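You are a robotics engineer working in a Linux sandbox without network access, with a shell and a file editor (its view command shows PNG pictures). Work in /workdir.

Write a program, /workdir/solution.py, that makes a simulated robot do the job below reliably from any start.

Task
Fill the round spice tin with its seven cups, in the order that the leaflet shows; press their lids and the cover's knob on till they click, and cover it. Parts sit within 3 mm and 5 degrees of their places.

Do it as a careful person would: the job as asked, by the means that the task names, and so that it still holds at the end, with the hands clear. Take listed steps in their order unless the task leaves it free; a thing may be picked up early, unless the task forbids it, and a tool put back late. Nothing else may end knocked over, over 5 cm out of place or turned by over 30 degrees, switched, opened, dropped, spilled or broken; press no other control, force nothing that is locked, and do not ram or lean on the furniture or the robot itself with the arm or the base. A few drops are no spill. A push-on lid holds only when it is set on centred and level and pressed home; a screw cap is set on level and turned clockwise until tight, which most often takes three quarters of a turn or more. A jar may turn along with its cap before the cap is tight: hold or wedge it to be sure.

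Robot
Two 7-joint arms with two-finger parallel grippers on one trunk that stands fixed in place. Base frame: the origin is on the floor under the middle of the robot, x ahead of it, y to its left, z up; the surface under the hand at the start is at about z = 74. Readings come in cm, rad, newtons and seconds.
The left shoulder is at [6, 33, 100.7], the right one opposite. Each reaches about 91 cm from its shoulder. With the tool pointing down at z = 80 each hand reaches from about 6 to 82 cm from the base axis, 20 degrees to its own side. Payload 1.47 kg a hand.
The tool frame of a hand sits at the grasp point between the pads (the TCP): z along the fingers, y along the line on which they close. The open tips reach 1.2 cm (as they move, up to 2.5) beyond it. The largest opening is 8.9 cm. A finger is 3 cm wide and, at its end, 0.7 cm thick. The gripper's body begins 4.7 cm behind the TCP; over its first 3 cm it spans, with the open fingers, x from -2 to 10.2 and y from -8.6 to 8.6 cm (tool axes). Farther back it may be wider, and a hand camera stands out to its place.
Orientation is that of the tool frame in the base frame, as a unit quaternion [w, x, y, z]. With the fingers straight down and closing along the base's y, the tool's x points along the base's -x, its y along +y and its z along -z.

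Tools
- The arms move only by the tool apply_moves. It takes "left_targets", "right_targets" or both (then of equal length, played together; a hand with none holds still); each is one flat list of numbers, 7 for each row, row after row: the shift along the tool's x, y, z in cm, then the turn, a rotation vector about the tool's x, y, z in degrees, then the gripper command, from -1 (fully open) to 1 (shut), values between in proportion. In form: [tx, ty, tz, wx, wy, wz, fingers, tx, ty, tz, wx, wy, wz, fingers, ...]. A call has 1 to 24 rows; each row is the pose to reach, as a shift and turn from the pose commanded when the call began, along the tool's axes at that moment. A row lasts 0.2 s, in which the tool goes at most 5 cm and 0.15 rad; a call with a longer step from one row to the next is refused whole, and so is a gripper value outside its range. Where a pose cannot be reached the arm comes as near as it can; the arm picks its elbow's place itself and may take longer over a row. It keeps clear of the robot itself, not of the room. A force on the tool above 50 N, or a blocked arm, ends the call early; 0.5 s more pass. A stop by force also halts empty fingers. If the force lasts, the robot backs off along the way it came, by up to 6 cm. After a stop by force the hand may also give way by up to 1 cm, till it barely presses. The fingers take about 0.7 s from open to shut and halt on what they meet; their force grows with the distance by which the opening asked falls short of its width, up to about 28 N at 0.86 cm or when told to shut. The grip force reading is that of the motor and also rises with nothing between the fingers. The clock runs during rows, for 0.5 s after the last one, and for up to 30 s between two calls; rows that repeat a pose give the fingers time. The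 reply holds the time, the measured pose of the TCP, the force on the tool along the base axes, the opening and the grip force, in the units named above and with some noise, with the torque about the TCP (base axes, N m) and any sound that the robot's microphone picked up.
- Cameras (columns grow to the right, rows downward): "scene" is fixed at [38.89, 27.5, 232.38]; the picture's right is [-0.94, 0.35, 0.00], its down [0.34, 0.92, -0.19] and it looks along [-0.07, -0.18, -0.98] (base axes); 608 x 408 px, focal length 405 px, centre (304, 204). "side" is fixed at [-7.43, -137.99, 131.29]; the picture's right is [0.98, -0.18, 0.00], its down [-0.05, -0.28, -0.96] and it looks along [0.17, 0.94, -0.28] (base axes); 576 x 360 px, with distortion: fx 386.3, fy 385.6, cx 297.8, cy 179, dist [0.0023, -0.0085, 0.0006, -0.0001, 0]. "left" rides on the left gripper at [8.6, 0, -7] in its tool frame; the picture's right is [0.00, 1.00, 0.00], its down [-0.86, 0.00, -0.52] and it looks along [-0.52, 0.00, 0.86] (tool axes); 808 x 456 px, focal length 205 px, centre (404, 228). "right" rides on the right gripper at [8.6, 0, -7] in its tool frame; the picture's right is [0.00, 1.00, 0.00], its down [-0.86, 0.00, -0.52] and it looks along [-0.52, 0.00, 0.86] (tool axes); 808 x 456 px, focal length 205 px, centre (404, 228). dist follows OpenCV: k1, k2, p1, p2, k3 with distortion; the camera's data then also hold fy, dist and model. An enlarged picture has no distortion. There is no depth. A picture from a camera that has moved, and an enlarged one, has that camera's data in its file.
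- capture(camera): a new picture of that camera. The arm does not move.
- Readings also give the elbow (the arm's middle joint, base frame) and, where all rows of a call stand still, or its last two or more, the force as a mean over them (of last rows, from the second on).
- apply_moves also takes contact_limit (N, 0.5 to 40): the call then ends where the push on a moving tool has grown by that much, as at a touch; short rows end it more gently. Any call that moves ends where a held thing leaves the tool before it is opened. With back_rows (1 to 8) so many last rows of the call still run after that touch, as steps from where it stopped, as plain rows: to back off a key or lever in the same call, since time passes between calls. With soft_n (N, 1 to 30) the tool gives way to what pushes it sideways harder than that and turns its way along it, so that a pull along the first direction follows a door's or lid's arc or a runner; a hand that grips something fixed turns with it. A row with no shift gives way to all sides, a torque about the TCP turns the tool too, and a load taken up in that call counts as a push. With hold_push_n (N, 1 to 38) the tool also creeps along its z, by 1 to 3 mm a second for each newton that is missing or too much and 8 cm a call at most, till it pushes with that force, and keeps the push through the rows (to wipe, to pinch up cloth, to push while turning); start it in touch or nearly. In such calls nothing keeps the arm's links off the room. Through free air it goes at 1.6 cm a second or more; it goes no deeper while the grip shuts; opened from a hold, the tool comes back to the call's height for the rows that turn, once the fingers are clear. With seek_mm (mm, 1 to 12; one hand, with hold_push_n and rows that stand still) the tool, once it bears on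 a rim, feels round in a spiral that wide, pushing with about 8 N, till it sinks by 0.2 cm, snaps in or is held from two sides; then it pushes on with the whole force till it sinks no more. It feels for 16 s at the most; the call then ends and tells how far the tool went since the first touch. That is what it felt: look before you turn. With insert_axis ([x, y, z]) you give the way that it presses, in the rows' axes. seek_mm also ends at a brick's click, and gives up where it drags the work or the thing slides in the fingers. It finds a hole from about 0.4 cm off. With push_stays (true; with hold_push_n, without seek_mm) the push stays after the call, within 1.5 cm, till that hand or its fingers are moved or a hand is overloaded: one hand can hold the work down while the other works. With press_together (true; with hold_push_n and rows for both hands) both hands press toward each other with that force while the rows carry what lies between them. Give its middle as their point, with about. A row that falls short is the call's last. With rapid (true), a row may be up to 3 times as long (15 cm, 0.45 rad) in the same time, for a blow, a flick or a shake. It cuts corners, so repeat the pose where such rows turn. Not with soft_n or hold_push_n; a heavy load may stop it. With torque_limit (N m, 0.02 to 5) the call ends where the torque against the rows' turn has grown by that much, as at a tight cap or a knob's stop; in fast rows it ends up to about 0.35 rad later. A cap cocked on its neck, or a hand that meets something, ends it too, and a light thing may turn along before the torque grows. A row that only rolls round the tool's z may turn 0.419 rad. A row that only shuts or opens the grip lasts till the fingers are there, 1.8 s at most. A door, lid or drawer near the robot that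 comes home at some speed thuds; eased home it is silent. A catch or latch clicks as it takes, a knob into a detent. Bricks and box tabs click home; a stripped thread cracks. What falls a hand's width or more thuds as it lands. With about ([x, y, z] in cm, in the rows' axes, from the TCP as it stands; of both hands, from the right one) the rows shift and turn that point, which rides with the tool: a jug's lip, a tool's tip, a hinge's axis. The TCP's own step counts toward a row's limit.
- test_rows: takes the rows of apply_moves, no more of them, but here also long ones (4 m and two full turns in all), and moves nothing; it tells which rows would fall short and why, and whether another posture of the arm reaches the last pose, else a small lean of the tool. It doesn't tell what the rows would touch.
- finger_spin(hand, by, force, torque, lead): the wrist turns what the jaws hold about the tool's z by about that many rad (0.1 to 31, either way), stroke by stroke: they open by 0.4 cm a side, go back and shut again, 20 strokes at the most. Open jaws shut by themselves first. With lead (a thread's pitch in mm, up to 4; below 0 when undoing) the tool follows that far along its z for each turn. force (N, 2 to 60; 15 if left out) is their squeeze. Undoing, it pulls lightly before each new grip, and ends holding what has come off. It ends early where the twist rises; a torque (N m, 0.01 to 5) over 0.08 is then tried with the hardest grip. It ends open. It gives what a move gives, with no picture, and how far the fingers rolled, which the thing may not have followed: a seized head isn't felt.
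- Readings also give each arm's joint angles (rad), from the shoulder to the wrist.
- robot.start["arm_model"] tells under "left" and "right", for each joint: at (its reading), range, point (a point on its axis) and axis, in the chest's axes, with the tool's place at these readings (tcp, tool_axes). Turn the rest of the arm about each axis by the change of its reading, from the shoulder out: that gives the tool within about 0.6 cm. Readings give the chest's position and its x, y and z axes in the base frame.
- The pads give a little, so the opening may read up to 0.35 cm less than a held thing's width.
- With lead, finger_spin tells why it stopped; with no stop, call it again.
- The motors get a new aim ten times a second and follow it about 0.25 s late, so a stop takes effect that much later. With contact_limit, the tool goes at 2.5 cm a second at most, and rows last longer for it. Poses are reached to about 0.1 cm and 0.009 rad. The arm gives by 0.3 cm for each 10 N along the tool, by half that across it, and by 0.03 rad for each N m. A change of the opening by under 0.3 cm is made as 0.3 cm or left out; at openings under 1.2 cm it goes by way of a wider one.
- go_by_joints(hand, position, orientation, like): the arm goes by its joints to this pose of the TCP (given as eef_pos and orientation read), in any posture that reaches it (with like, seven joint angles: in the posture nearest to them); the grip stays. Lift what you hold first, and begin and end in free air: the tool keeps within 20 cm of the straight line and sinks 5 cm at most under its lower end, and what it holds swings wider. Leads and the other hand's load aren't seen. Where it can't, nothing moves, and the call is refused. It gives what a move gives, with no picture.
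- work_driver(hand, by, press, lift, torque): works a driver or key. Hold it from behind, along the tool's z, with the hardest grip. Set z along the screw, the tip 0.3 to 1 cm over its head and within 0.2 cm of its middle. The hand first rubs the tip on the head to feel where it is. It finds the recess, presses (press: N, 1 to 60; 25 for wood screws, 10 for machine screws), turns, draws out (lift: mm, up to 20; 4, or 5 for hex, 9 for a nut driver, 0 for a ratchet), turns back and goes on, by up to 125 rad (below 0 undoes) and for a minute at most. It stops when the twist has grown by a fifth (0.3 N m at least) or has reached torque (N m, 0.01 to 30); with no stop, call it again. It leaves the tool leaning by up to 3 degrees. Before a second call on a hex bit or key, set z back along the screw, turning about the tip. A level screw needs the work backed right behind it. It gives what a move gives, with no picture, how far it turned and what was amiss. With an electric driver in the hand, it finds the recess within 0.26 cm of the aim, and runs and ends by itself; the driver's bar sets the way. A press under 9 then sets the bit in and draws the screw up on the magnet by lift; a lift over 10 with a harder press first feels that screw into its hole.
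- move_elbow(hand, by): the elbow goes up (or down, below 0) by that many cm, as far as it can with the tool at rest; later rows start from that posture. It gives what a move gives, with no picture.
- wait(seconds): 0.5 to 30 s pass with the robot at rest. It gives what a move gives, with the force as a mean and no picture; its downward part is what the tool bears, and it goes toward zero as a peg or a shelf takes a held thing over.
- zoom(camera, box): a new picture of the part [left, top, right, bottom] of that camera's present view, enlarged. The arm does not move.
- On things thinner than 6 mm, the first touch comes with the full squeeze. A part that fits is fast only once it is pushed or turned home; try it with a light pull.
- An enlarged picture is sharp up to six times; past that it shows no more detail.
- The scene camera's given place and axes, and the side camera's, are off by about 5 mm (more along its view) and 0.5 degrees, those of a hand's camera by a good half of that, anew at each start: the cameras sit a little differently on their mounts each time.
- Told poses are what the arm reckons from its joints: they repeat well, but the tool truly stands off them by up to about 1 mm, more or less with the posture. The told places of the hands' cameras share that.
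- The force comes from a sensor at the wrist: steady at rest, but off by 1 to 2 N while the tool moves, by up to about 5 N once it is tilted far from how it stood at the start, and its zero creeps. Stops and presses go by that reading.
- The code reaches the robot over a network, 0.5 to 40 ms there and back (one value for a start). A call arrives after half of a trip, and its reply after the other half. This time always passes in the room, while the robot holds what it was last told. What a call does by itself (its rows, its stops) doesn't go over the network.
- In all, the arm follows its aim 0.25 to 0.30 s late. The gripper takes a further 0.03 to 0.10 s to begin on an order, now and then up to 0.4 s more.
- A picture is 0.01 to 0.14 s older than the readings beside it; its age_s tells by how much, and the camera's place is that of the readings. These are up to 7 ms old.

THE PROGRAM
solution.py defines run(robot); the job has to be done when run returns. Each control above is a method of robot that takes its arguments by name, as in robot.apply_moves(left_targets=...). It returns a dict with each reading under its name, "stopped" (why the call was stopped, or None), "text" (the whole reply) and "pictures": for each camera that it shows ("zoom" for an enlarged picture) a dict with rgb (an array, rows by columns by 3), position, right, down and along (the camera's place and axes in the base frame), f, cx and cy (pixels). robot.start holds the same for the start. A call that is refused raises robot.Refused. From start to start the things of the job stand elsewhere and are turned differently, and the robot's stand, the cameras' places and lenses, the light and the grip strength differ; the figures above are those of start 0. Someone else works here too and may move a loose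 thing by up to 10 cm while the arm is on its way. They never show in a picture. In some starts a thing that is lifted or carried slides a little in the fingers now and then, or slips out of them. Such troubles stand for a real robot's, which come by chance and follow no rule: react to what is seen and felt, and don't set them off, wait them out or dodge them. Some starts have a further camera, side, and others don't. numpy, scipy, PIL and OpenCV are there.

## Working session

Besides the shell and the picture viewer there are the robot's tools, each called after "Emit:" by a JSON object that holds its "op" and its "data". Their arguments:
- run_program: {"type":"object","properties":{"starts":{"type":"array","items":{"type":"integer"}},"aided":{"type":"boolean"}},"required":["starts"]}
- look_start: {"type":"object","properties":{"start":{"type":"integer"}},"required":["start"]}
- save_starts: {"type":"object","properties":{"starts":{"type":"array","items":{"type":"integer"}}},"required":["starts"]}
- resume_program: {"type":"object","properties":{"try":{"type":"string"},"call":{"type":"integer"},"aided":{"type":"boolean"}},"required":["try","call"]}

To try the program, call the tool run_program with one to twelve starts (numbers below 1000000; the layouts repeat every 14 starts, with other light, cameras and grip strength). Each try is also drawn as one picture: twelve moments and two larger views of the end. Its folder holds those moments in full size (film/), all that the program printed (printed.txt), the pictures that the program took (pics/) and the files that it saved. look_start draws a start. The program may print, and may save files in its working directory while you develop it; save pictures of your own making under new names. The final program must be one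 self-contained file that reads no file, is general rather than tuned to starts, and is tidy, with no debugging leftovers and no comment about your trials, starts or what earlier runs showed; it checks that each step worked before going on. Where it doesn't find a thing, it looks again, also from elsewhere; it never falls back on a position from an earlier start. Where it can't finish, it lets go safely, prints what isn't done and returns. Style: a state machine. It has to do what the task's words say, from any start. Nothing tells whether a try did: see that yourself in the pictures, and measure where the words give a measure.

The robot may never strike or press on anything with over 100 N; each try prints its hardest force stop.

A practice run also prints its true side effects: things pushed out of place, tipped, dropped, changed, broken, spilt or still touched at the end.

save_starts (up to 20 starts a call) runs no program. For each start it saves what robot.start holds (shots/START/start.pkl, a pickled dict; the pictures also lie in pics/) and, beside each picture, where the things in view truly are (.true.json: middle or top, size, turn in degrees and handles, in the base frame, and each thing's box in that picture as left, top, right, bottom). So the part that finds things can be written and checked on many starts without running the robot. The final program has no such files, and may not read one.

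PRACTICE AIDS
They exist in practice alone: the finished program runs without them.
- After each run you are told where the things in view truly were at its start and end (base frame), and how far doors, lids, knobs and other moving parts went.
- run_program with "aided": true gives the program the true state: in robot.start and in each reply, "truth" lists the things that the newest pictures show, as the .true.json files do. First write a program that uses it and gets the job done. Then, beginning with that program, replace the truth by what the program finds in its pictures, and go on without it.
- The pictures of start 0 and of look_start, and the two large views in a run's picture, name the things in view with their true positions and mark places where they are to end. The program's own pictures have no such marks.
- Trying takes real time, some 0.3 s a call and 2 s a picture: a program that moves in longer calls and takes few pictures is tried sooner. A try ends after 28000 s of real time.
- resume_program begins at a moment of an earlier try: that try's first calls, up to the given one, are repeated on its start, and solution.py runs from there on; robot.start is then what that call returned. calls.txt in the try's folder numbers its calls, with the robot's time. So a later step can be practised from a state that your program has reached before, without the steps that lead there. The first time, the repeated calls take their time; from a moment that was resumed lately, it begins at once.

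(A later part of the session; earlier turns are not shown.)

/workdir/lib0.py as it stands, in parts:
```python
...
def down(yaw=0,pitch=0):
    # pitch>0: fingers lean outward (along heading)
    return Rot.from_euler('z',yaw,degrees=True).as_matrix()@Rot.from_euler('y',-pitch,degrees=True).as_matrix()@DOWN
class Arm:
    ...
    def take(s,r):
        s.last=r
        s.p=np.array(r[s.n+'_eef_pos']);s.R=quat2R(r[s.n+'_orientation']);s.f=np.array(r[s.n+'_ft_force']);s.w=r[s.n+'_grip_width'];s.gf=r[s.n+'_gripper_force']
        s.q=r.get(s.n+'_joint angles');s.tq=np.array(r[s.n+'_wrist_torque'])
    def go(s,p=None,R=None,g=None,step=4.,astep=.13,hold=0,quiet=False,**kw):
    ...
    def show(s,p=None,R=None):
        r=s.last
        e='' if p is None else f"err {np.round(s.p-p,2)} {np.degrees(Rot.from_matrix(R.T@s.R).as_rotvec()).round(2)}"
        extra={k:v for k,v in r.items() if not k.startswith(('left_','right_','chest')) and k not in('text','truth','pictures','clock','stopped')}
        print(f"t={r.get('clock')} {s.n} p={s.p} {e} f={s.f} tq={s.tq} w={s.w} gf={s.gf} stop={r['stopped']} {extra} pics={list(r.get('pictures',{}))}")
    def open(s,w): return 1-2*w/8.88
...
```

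View /workdir/tmp/g.png

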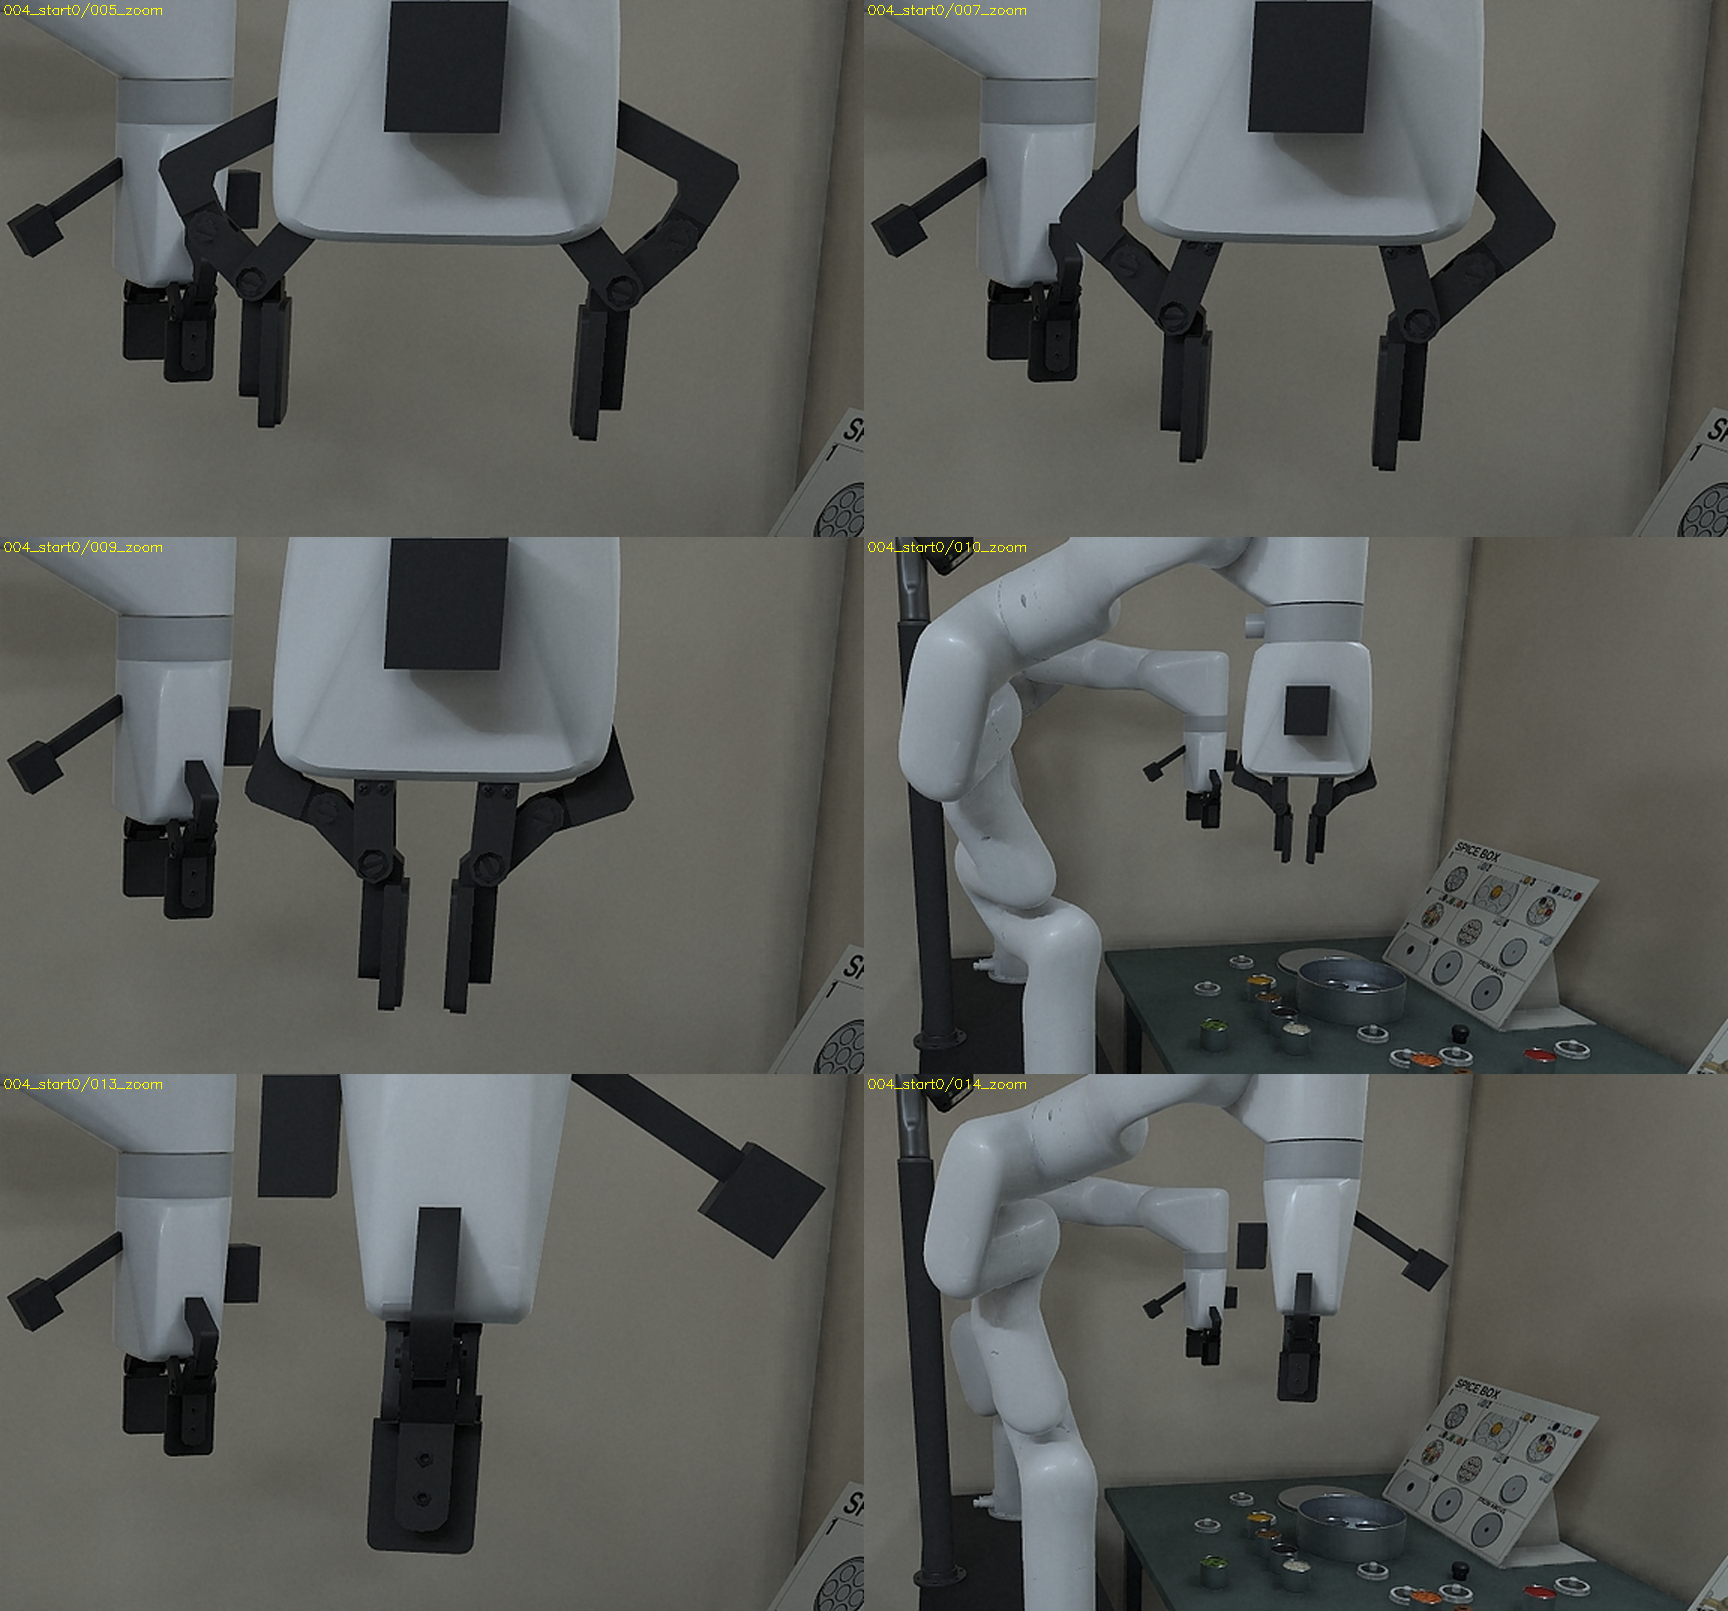

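View /workdir/tmp/g2.png

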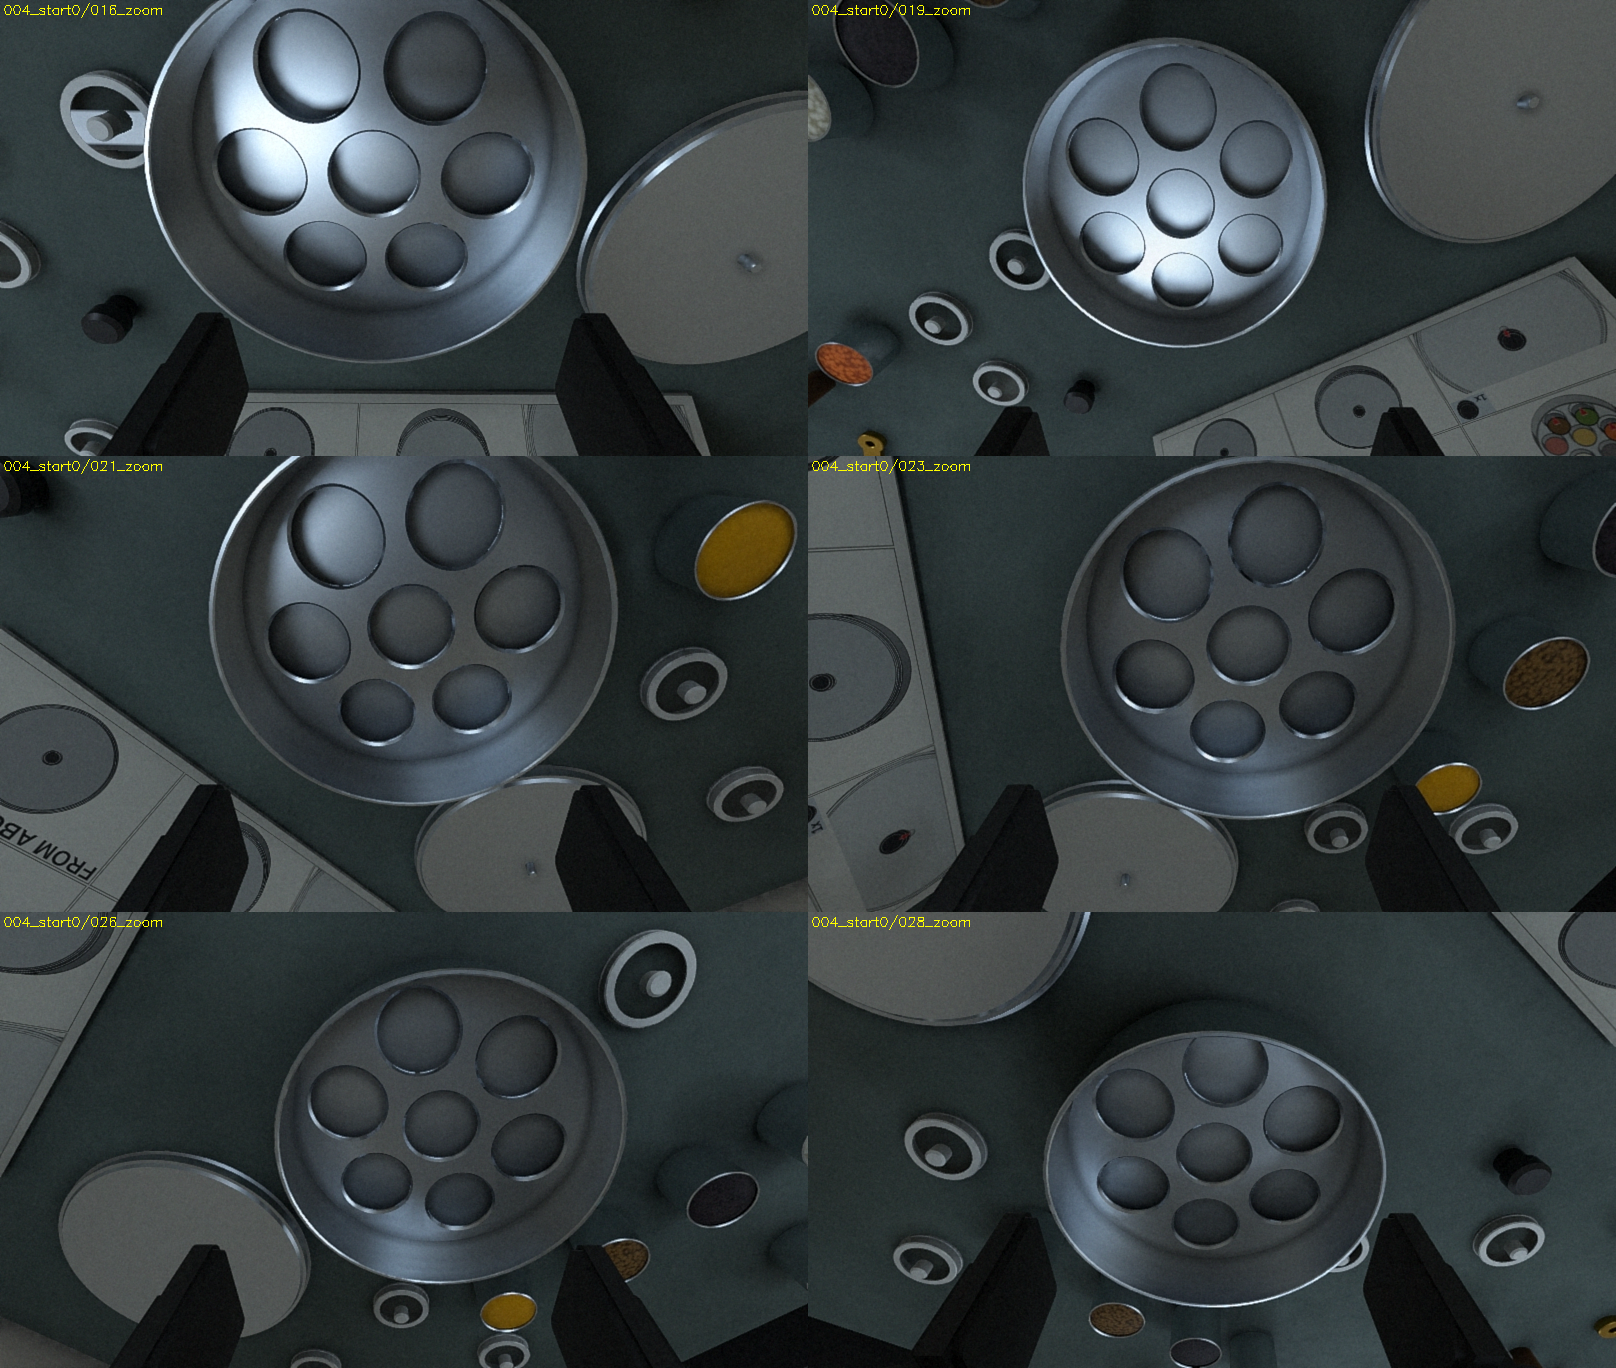

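```bash
cd /workdir; cat > vis0.py <<'E'
import numpy as np, cv2, json, glob
from scipy.spatial.transform import Rotation as Rot
class V:
    def __init__(s,f):
        d=json.load(open(f[:-4]+'.json'));s.rgb=cv2.imread(f)[:,:,::-1].copy()
        s.c=np.array(d['position']);s.R=np.array([d['right'],d['down'],d['along']]).T
        s.f=d['f'];s.cx=d['cx']-.5;s.cy=d['cy']-.5;s.c0=s.c.copy();s.R0=s.R.copy();s.name=f
        s.g=cv2.cvtColor(s.rgb,cv2.COLOR_RGB2GRAY).astype(np.float32)
    def cal(s,x):
        s.c=s.c0+s.R0@x[:3];s.R=s.R0@Rot.from_rotvec(x[3:6]).as_matrix()
    def proj(s,P):
        d=(np.asarray(P,float)-s.c)@s.R
        return np.stack([s.cx+s.f*d[...,0]/d[...,2],s.cy+s.f*d[...,1]/d[...,2]],-1)
    def plane(s,uv,z):
        uv=np.asarray(uv,float)
        d=np.stack([(uv[...,0]-s.cx)/s.f,(uv[...,1]-s.cy)/s.f,np.ones(uv.shape[:-1])],-1)@s.R.T
        return s.c+d*((z-s.c[2])/d[...,2])[...,None]
    def samp(s,P,im=None):
        uv=s.proj(P).astype(np.float32)
        return cv2.remap(s.rgb if im is None else im,uv[...,0],uv[...,1],cv2.INTER_LINEAR)
    def top(s,c,half,z,res,im=None):
        hx,hy=np.broadcast_to(half,2)
        X,Y=np.meshgrid(c[0]-np.arange(-hx,hx,res),c[1]-np.arange(-hy,hy,res),indexing='ij')
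        return s.samp(np.stack([X,Y,X*0+z],-1),im)
    def polar(s,c,r0,r1,z,n=720,res=.01,im=None):
        a=np.arange(n)*2*np.pi/n;r=np.arange(r0,r1,res)
        return s.samp(np.stack([c[0]+r[:,None]*np.cos(a),c[1]+r[:,None]*np.sin(a),np.zeros((len(r),n))+z],-1),im)
E
cat > tmp/t1.py <<'E'
import sys;sys.path.insert(0,'.')
from vis0 import *
from scipy.optimize import least_squares
vs=[V(f) for f in sorted(glob.glob('runs/004_start0/pics/*zoom.png'))[6:]]
# rough triangulation of centre well and rim
cw=[(374,172),(372,203),(411,169),(440,188),(442,212),(406,241)]
def res(x): return np.concatenate([v.proj(x)-c for v,c in zip(vs,cw)])
r=least_squares(res,[67,4,76]);print(r.x,r.fun.round(1))
c=r.x
for z in (79,80,81):
    ims=[v.top(c,11,z,.06) for v in vs]
    cv2.imwrite(f'tmp/r{z}.png',np.hstack(ims[:5])[:,:,::-1])
ims=[v.top(c,11,c[2],.06) for v in vs]
cv2.imwrite('tmp/g.png',np.vstack([np.hstack(ims[:5])[:,:,::-1]]+[cv2.imread(f'tmp/r{z}.png') for z in (79,80)]))
E
python3 tmp/t1.py
```

```text
[64.94684257  2.29985519 75.09866229] [ 2.3  0.4  1.9  2.4  1.9 -0.1  3.2 -0.1  1.7 -0.5  3.1 -1.2]
```

View /workdir/tmp/g.png

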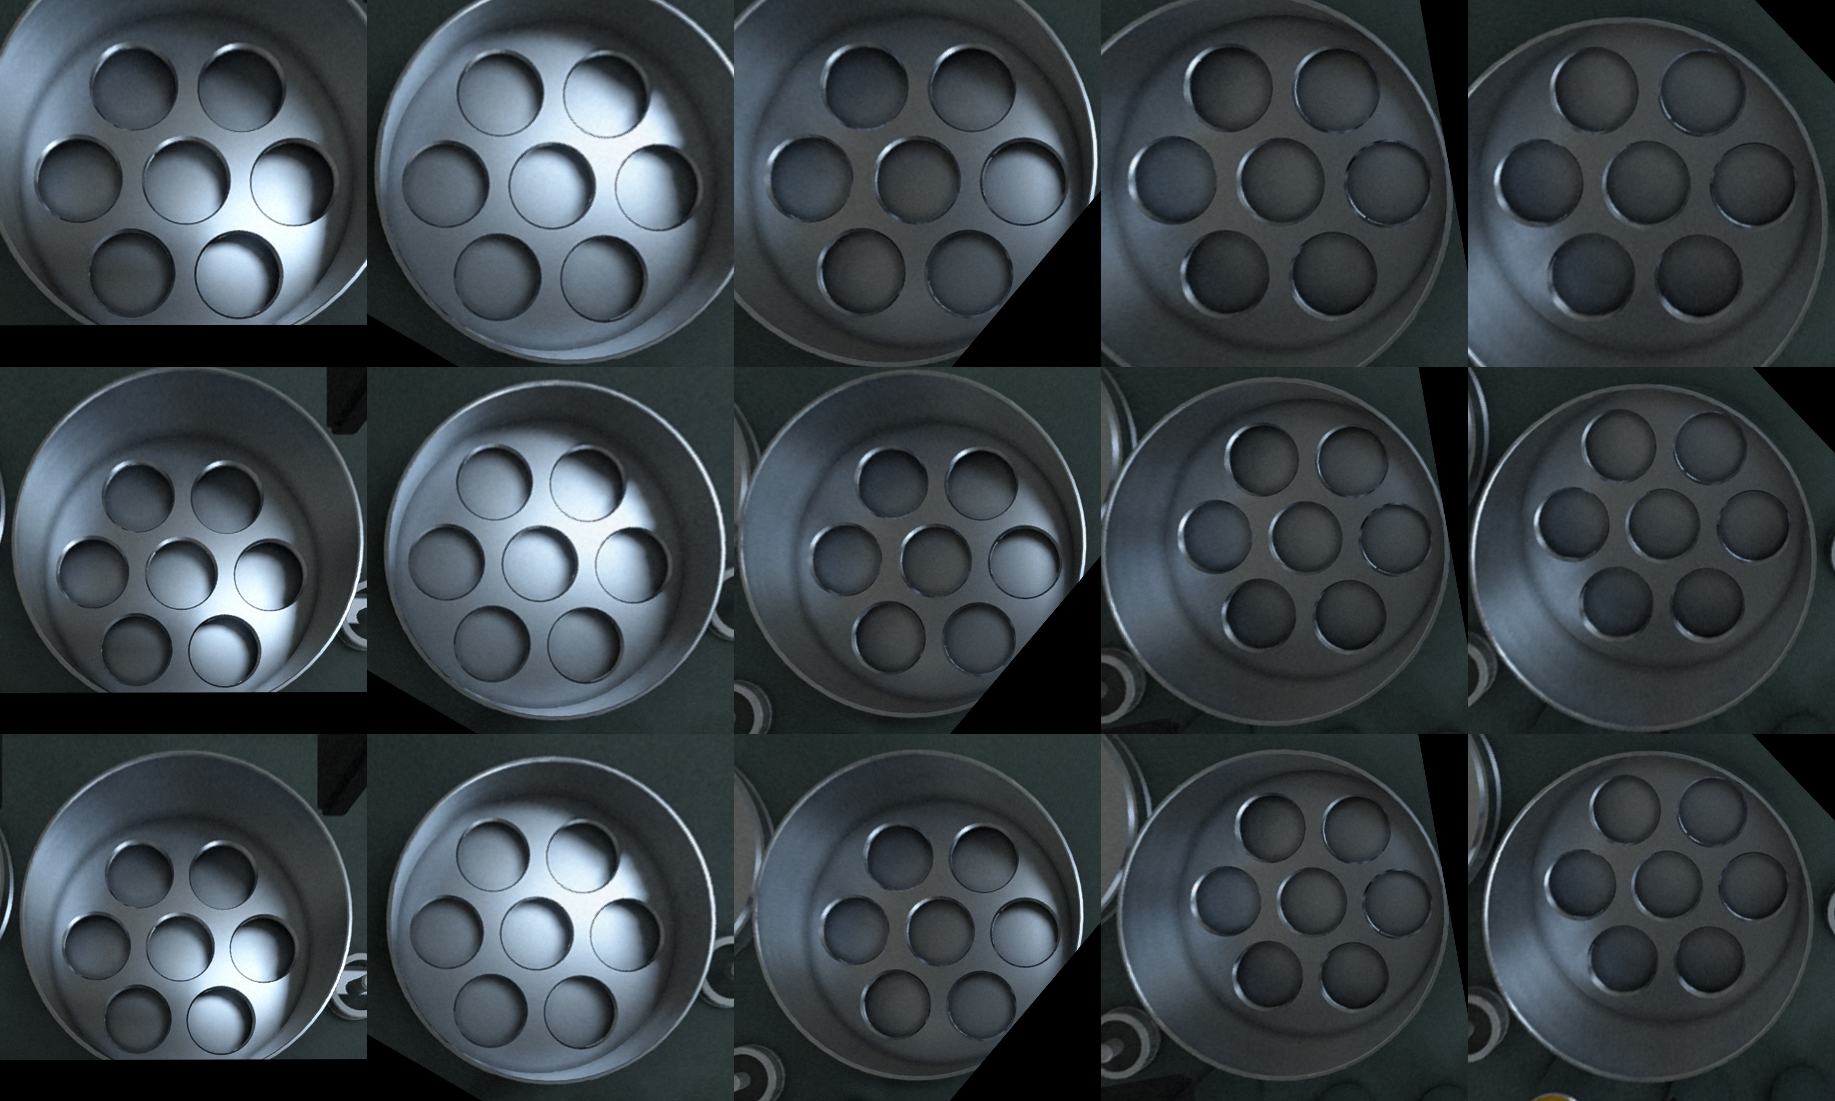

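```bash
cd /workdir; cat >> vis0.py <<'E'
def edges(v,c,r,z,band,n=180,mode='abs',res=.01,sig=1.0,outer=False):
    """edge points (pixels) near circle; mode: +1 brighter outward, -1 darker outward"""
    a=np.arange(n)*2*np.pi/n;rr=np.arange(r-band-.1,r+band+.1,res)
    P=np.stack([c[0]+rr[:,None]*np.cos(a),c[1]+rr[:,None]*np.sin(a),np.zeros((len(rr),n))+z],-1)
    uv=v.proj(P).astype(np.float32)
    g=np.log(cv2.GaussianBlur(v.g,(0,0),sig)+10)
    I=cv2.remap(g,uv[...,0],uv[...,1],cv2.INTER_CUBIC)
    I=cv2.GaussianBlur(I,(1,0),sigmaX=.1,sigmaY=1.5)
    G=np.gradient(I,axis=0)/res
    G=np.abs(G) if mode=='abs' else G*mode
    G[:10]=0;G[-10:]=0
    k=G.argmax(0);j=np.arange(n)
    if outer:
        pk=(G[1:-1]>=G[:-2])&(G[1:-1]>G[2:])&(G[1:-1]>np.maximum(.4*G.max(0),.6))
        k=np.where(pk.any(0),len(pk)-pk[::-1].argmax(0),0)
    H,W=v.g.shape
    ok=(k>10)&(k<len(rr)-11)&(uv[...,0]>2).all(0)&(uv[...,0]<W-3).all(0)&(uv[...,1]>2).all(0)&(uv[...,1]<H-3).all(0)
    return uv[k,j][ok],G[k,j][ok]
E
cat > tmp/t2.py <<'E'
import sys;sys.path.insert(0,'.')
from vis0 import *
from scipy.optimize import least_squares
np.set_printoptions(precision=3,suppress=True,linewidth=150)
vs=[V(f) for f in sorted(glob.glob('runs/004_start0/pics/*zoom.png'))[6:]]
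# x: cal6, cx,cy,yaw,pitch,rw,zw,rr,zr
x=np.array([0,0,0,0,0,0,64.95,2.3,np.radians(88),6.35,2.6,75.1,10.05,79.8])
def circ(x):
    C=[(x[6:8],x[10],x[11])]+[(x[6:8]+x[9]*np.array([np.cos(x[8]+k*np.pi/3),np.sin(x[8]+k*np.pi/3)]),x[10],x[11]) for k in range(6)]
    return C+[(x[6:8],x[12],x[13])]
for band in (.5,.3,.2,.15,.12):
    obs=[]
    for v in vs:
        v.cal(x[:6])
        for i,(c,r,z) in enumerate(circ(x)):
            uv,g=edges(v,c,r,z,band,n=90 if i<7 else 360,mode='abs' if i<7 else -1,outer=True)
            obs.append((v,i,uv[g>.8]))
    def res(x):
        C=circ(x);out=[]
        for v in vs:v.cal(x[:6])
        for v,i,uv in obs:
            c,r,z=C[i];out.append(np.linalg.norm(v.plane(uv,z)[:,:2]-c,axis=1)-r)
        return np.concatenate(out+[x[:3]*.1,x[3:6]*5])
    r=least_squares(res,x,loss='cauchy',f_scale=band/6,x_scale='jac');x=r.x
    print(x,np.degrees(x[8]),np.median(np.abs(r.fun)),len(r.fun))
np.save('tmp/cal0L.npy',x)
rows=[]
for v in vs[:6]:
    v.cal(x[:6]);C=circ(x)
    a=np.vstack([v.polar(C[0][0],2.0,3.0,C[0][2],n=600),v.polar(C[7][0],9.4,10.6,C[7][2],n=600)])
    a=np.clip(a*1.6,0,255).astype(np.uint8)
    a[int(round((x[10]-2)/.01)),::8]=[255,0,0];a[100+int(round((x[12]-9.4)/.01)),::8]=[255,0,0]
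    rows.append(a)
cv2.imwrite('tmp/g.png',np.hstack([np.vstack(rows[:3]),np.vstack(rows[3:])])[:,:,::-1])
E
python3 tmp/t2.py
```

```text
[ 0.094 -3.558  6.543  0.002  0.003 -0.003 64.984  2.398  1.559  6.145  2.508 68.598  9.638 73.186] 89.31840634891157 0.03688372426921127 6578
[ 0.082 -3.528  6.568  0.004  0.004 -0.003 64.987  2.402  1.56   6.156  2.529 68.684  9.625 73.184] 89.3611254474977 0.02718899842031064 6675
[ 0.107 -3.439  6.443  0.004  0.003 -0.002 64.983  2.407  1.558  6.167  2.541 68.865  9.629 73.315] 89.26236671666187 0.02235854400074011 6255
[ 0.114 -3.33   6.246  0.004  0.002 -0.002 64.982  2.408  1.557  6.171  2.544 69.087  9.634 73.532] 89.21897157516854 0.02139052916419404 6156
[ 0.115 -3.231  6.045  0.004  0.002 -0.002 64.98   2.406  1.557  6.179  2.547 69.287  9.644 73.737] 89.2174772315303 0.02068192831677984 6132
```

View /workdir/tmp/g.png

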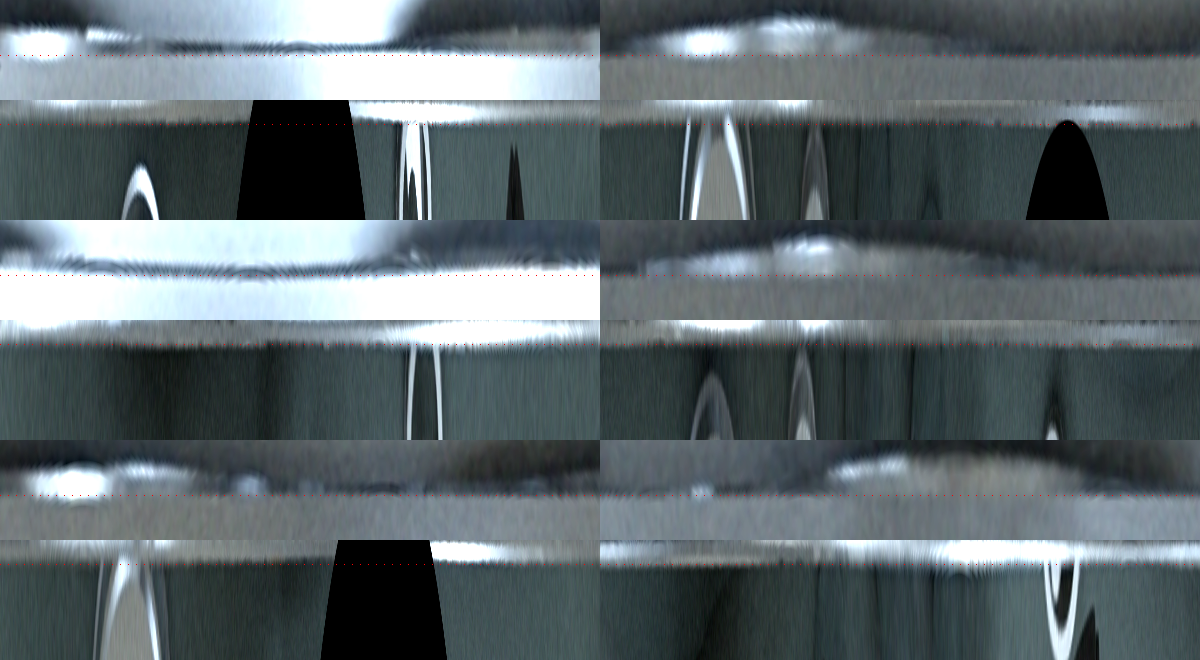

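```bash
cd /workdir; cat > tmp/t2.py <<'E'
import sys;sys.path.insert(0,'.')
from vis0 import *
from scipy.optimize import least_squares
np.set_printoptions(precision=3,suppress=True,linewidth=150)
vs=[V(f) for f in sorted(glob.glob('runs/004_start0/pics/*zoom.png'))[6:]]
# x: cal6, cx,cy,yaw,pitch,rw,zw,rr,zr, cup1 xy, cup2 xy, cup r
x=np.array([0,0,0,0,0,0,64.95,2.3,np.radians(88),6.35,2.6,75.1,10.05,79.8,49.8,9.3,48.3,.2,2.3])
def circ(x):
    C=[(x[6:8],x[10],x[11])]+[(x[6:8]+x[9]*np.array([np.cos(x[8]+k*np.pi/3),np.sin(x[8]+k*np.pi/3)]),x[10],x[11]) for k in range(6)]
    return C+[(x[6:8],x[12],x[13]),(x[14:16],x[18],78.),(x[16:18],x[18],78.)]
for band in (.5,.3,.2,.15,.12,.12):
    obs=[]
    for v in vs:
        v.cal(x[:6])
        for i,(c,r,z) in enumerate(circ(x)):
            uv,g=edges(v,c,r,z,band,n=90 if i!=7 else 360,mode='abs' if i<7 else -1,outer=True)
            obs.append((v,i,uv[g>.8]))
    def res(x):
        C=circ(x);out=[]
        for v in vs:v.cal(x[:6])
        for v,i,uv in obs:
            c,r,z=C[i];out.append((np.linalg.norm(v.plane(uv,z)[:,:2]-c,axis=1)-r)*22/(v.c[2]-z))
        return np.concatenate(out+[x[:3]*.03,x[3:6]*2])
    r=least_squares(res,x,loss='cauchy',f_scale=band/6,x_scale='jac');x=r.x
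    print(x,np.degrees(x[8]),np.median(np.abs(r.fun)),len(r.fun))
np.save('tmp/cal0L.npy',x)
vs=[V(f) for f in sorted(glob.glob('runs/003_start0/pics/*zoom.png'))]
for v in vs:v.cal(x[:6])
def draw(v,c,prof,box,k=2):
    im=cv2.resize(np.clip(v.rgb*1.5,0,255).astype(np.uint8),None,fx=k,fy=k,interpolation=cv2.INTER_CUBIC)
    a=np.linspace(0,2*np.pi,90)
    for r,z in prof:
        for u in v.proj(np.c_[c[0]+r*np.cos(a),c[1]+r*np.sin(a),a*0+z]): cv2.circle(im,(int((u[0]+.5)*k),int((u[1]+.5)*k)),1,(255,0,0),-1)
    return im[box[1]*k:box[3]*k,box[0]*k:box[2]*k]
a=draw(vs[3],[53.9,17.6],[(2.55,74),(2.5,74.8),(2.0,74.8),(.6,74.8),(.5,76)],[260,70,560,330],3)
b=draw(vs[2],[71,25.7],[(10.1,74),(10.1,75.2),(.4,75.2),(.3,76.3)],[0,0,808,456],2)
cv2.imwrite('tmp/g.png',np.vstack([np.pad(a,((0,0),(0,b.shape[1]-a.shape[1]),(0,0))),b])[:,:,::-1])
E
python3 tmp/t2.py
```

```text
[ 0.136  0.29   0.192  0.003  0.002 -0.001 64.997  2.399  1.557  6.14   2.49  75.914  9.648 80.572 49.839  9.369 48.304  0.354  2.341] 89.2200592458874 0.04342511494363938 7240
[ 0.125  0.29   0.251  0.004  0.002 -0.002 65.003  2.403  1.558  6.157  2.526 76.041  9.626 80.554 49.875  9.344 48.359  0.347  2.331] 89.27058431862457 0.029273932528615935 7316
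[ 0.149  0.309  0.238  0.004  0.001 -0.001 64.998  2.408  1.556  6.171  2.541 76.094  9.633 80.548 49.87   9.377 48.345  0.376  2.328] 89.15432701970768 0.023484722388774186 6926
[ 0.148  0.31   0.215  0.004  0.001 -0.001 64.996  2.407  1.556  6.178  2.546 76.099  9.641 80.552 49.853  9.385 48.323  0.373  2.328] 89.13522909199766 0.02218628048037392 6782
[ 0.147  0.31   0.197  0.004  0.001 -0.001 64.996  2.405  1.556  6.183  2.548 76.1    9.647 80.557 49.836  9.386 48.31   0.372  2.33 ] 89.14265426460229 0.02139080767592253 6700
[ 0.151  0.313  0.203  0.005  0.001 -0.001 64.995  2.405  1.556  6.182  2.548 76.094  9.646 80.552 49.843  9.389 48.319  0.371  2.327] 89.13032148948062 0.021386715406629637 6705
```

View /workdir/tmp/g.png

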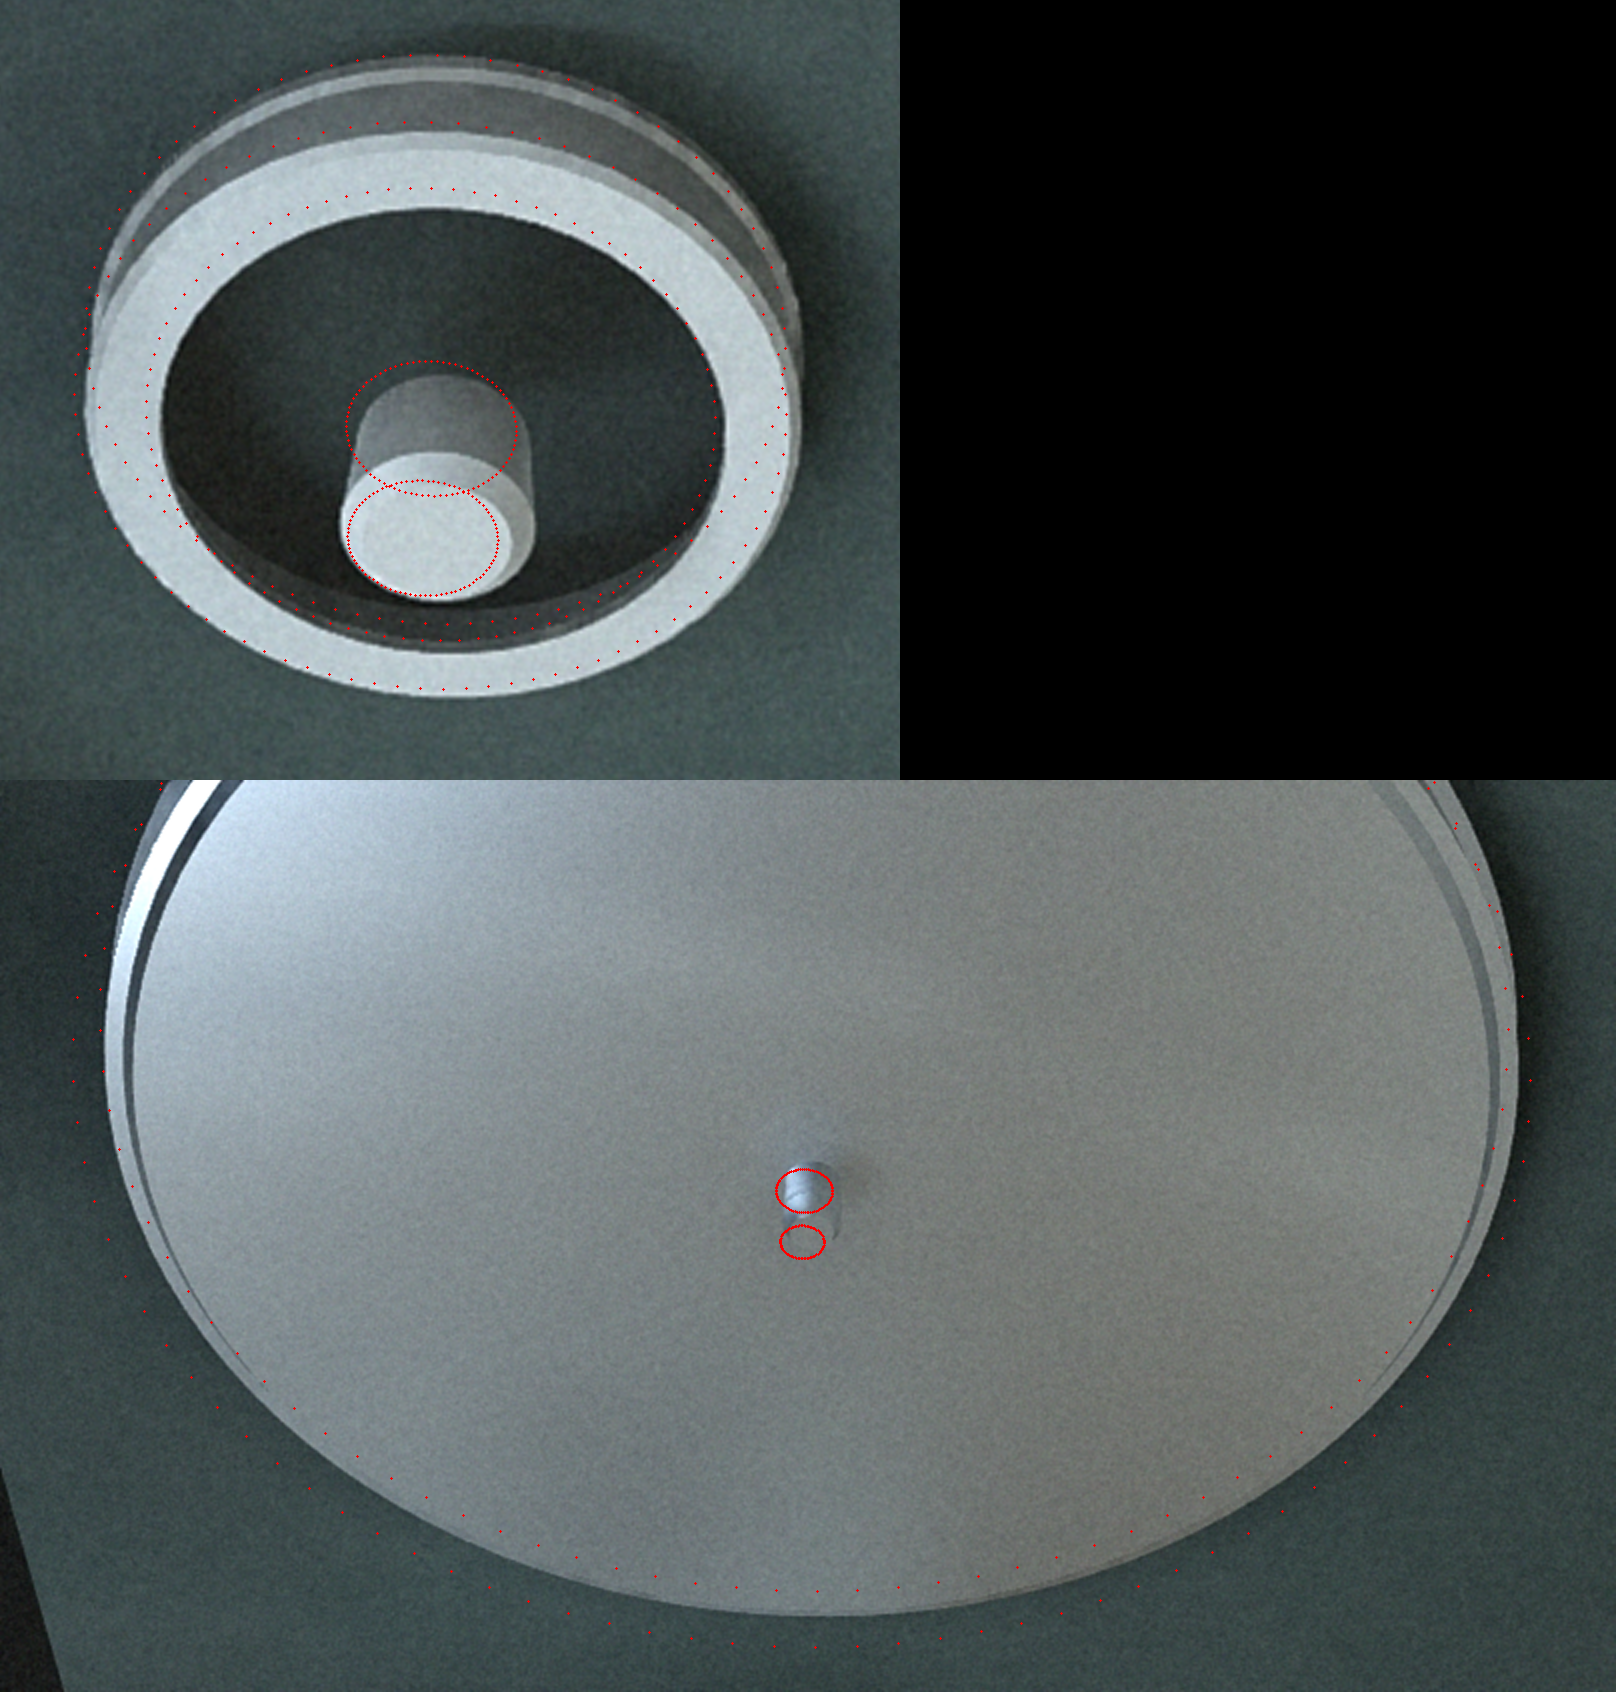

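```bash
cd /workdir; cat >> lib0.py <<'E'
def ext(w):
    s=(3.5465-(4.44-w/2))/5.5
    return 1.2+5.5*np.sqrt(1-s*s)-4.204
def truth(r,name): return [t for t in r['truth'] if name in t['name']]
def snap(robot,A,P,mag):
    c=A.p+A.R@np.array([8.6,0,-7]);pic=dict(position=c,right=A.R@[0,1,0],down=A.R@[-.857,0,-.515],along=A.R@[-.515,0,.857],f=204.7,cx=404,cy=228)
    u,v=proj(pic,P);w,h=404/mag,228/mag
    u=np.clip(u,w,808-w);v=np.clip(v,h,456-h)
    r=robot.zoom(camera=A.n,box=[int(u-w),int(v-h),int(u+w),int(v+h)])
    print('  truth',[(t['name'],t['centre'],t['tilt']) for t in r.get('truth',[]) if np.linalg.norm(np.array(t['centre'])-P)<5])
    return r
def at(A,p,R=None,**kw):
    A.go(p,R,quiet=True,**kw)
    for i in range(2):
        e=np.array(p)-A.p
        if np.linalg.norm(e)<.03 or np.linalg.norm(e)>.3:break
        A.go(A.cp+e,quiet=True)
    A.show(np.array(p),A.cR)
E
cat > exp.py <<'E'
def run(robot):
    L=Arm(robot,'left');Rr=Arm(robot,'right')
    T=np.array([65,2.35])
    R=down(60)
    z=78-1.5+ext(4.6)
    L.go([49.8,9.3,85],R,g=L.open(6))
    at(L,[49.8,9.3,z])
    L.go(g=1)
    snap(robot,L,[49.8,9.3,78],2)
    L.go([49.8,9.3,87]); r=robot.wait(seconds=1);L.take(r);L.show()
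    L.go([*T,87])
    snap(robot,L,[*T,82],2)
    at(L,[*T,z+2.8])
    snap(robot,L,[*T,79],2)
    r=L.go(L.cp-[0,0,3.3],step=.2,contact_limit=3);print(r['text'])
    L.go(g=L.open(5.2),hold=2)
    L.go([*T,87])
    snap(robot,L,[*T,77],3)
    p=np.array([53.9,17.6])
    L.go([*p,85],g=L.open(2.6))
    at(L,[*p,75.6+ext(2.6)])
    L.go(L.cp-[0,0,1.2],step=.1,contact_limit=2)
    L.go(L.p+[0,0,.15])
    L.go(g=1)
    snap(robot,L,[*p,75],3)
    L.go([*p,85]);L.go([*T,85])
    at(L,[*T,82.6])
    snap(robot,L,[*T,79],3)
    L.go(L.cp-[0,0,2],step=.1,contact_limit=2)
    for i in range(10):
        r=L.go(L.cp-[0,0,.12],hold=2)
        if 'click' in r['text']: print(r['text'])
        if L.f[2]>36:break
    snap(robot,L,[*T,79],3)
    L.go(L.p+[0,0,.3],g=L.open(2.6),hold=3)
    L.go([*T,87])
    snap(robot,L,[*T,78],3)
    L.go([45,25,100])
    p=np.array([76,-16.4]);R=down(190,-10)
    Rr.go([60,-20,95],down(100,0));Rr.go([60,-20,95],down(190,0))
    tip=lambda p,R,w: np.array(p)-R[:,2]*ext(w)
    Rr.go(tip([*p,84],R,2.8),R,g=Rr.open(4.5))
    at(Rr,tip([*p,75.2],R,2.8))
    Rr.go(g=1)
    snap(robot,Rr,[*p,76],3)
    Rr.go(tip([*p,84],R,2.8));Rr.go(tip([56,-4,84],R,2.8));Rr.go(tip([56,-4,76],R,2.8))
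    Rr.go(Rr.cp-[0,0,1.5],step=.1,contact_limit=2)
    Rr.go(g=Rr.open(4.5),hold=2);Rr.go(Rr.p+[0,0,15]);Rr.go([45,-30,100])
    p=np.array([56,-4]);R=down(90);C=np.array([71,25.7])
    L.go([*p,90],R,g=L.open(4.5));at(L,tip([*p,75.2],R,2.8));L.go(g=1)
    snap(robot,L,[*p,76],3)
    L.go([*p,88]);L.go([*C,88]);at(L,tip([*C,78.2],R,2.8))
    snap(robot,L,[*C,77],3)
    L.go(L.cp-[0,0,2],step=.1,contact_limit=2)
    for i in range(16):
        r=L.go(L.cp-[0,0,.12],hold=2)
        if 'click' in r['text']: print(r['text'])
        if L.f[2]>36:break
    snap(robot,L,[*C,77],3)
    L.go(L.p+[0,0,9],step=2); r=robot.wait(seconds=1);L.take(r);L.show()
    snap(robot,L,L.p-[0,0,4],1)
    at(L,[*T,L.p[2]],step=2)
    snap(robot,L,L.p-[0,0,4],1)
    L.go(L.cp-[0,0,6],step=.25,contact_limit=3)
    for i in range(4):
        r=L.go(L.cp-[0,0,.12],hold=2)
    L.go(g=L.open(5),hold=3);L.go(L.p+[0,0,12])
    snap(robot,L,[*T,81],2)
E
cat lib0.py exp.py > solution.py
```

```text
(no output)
```

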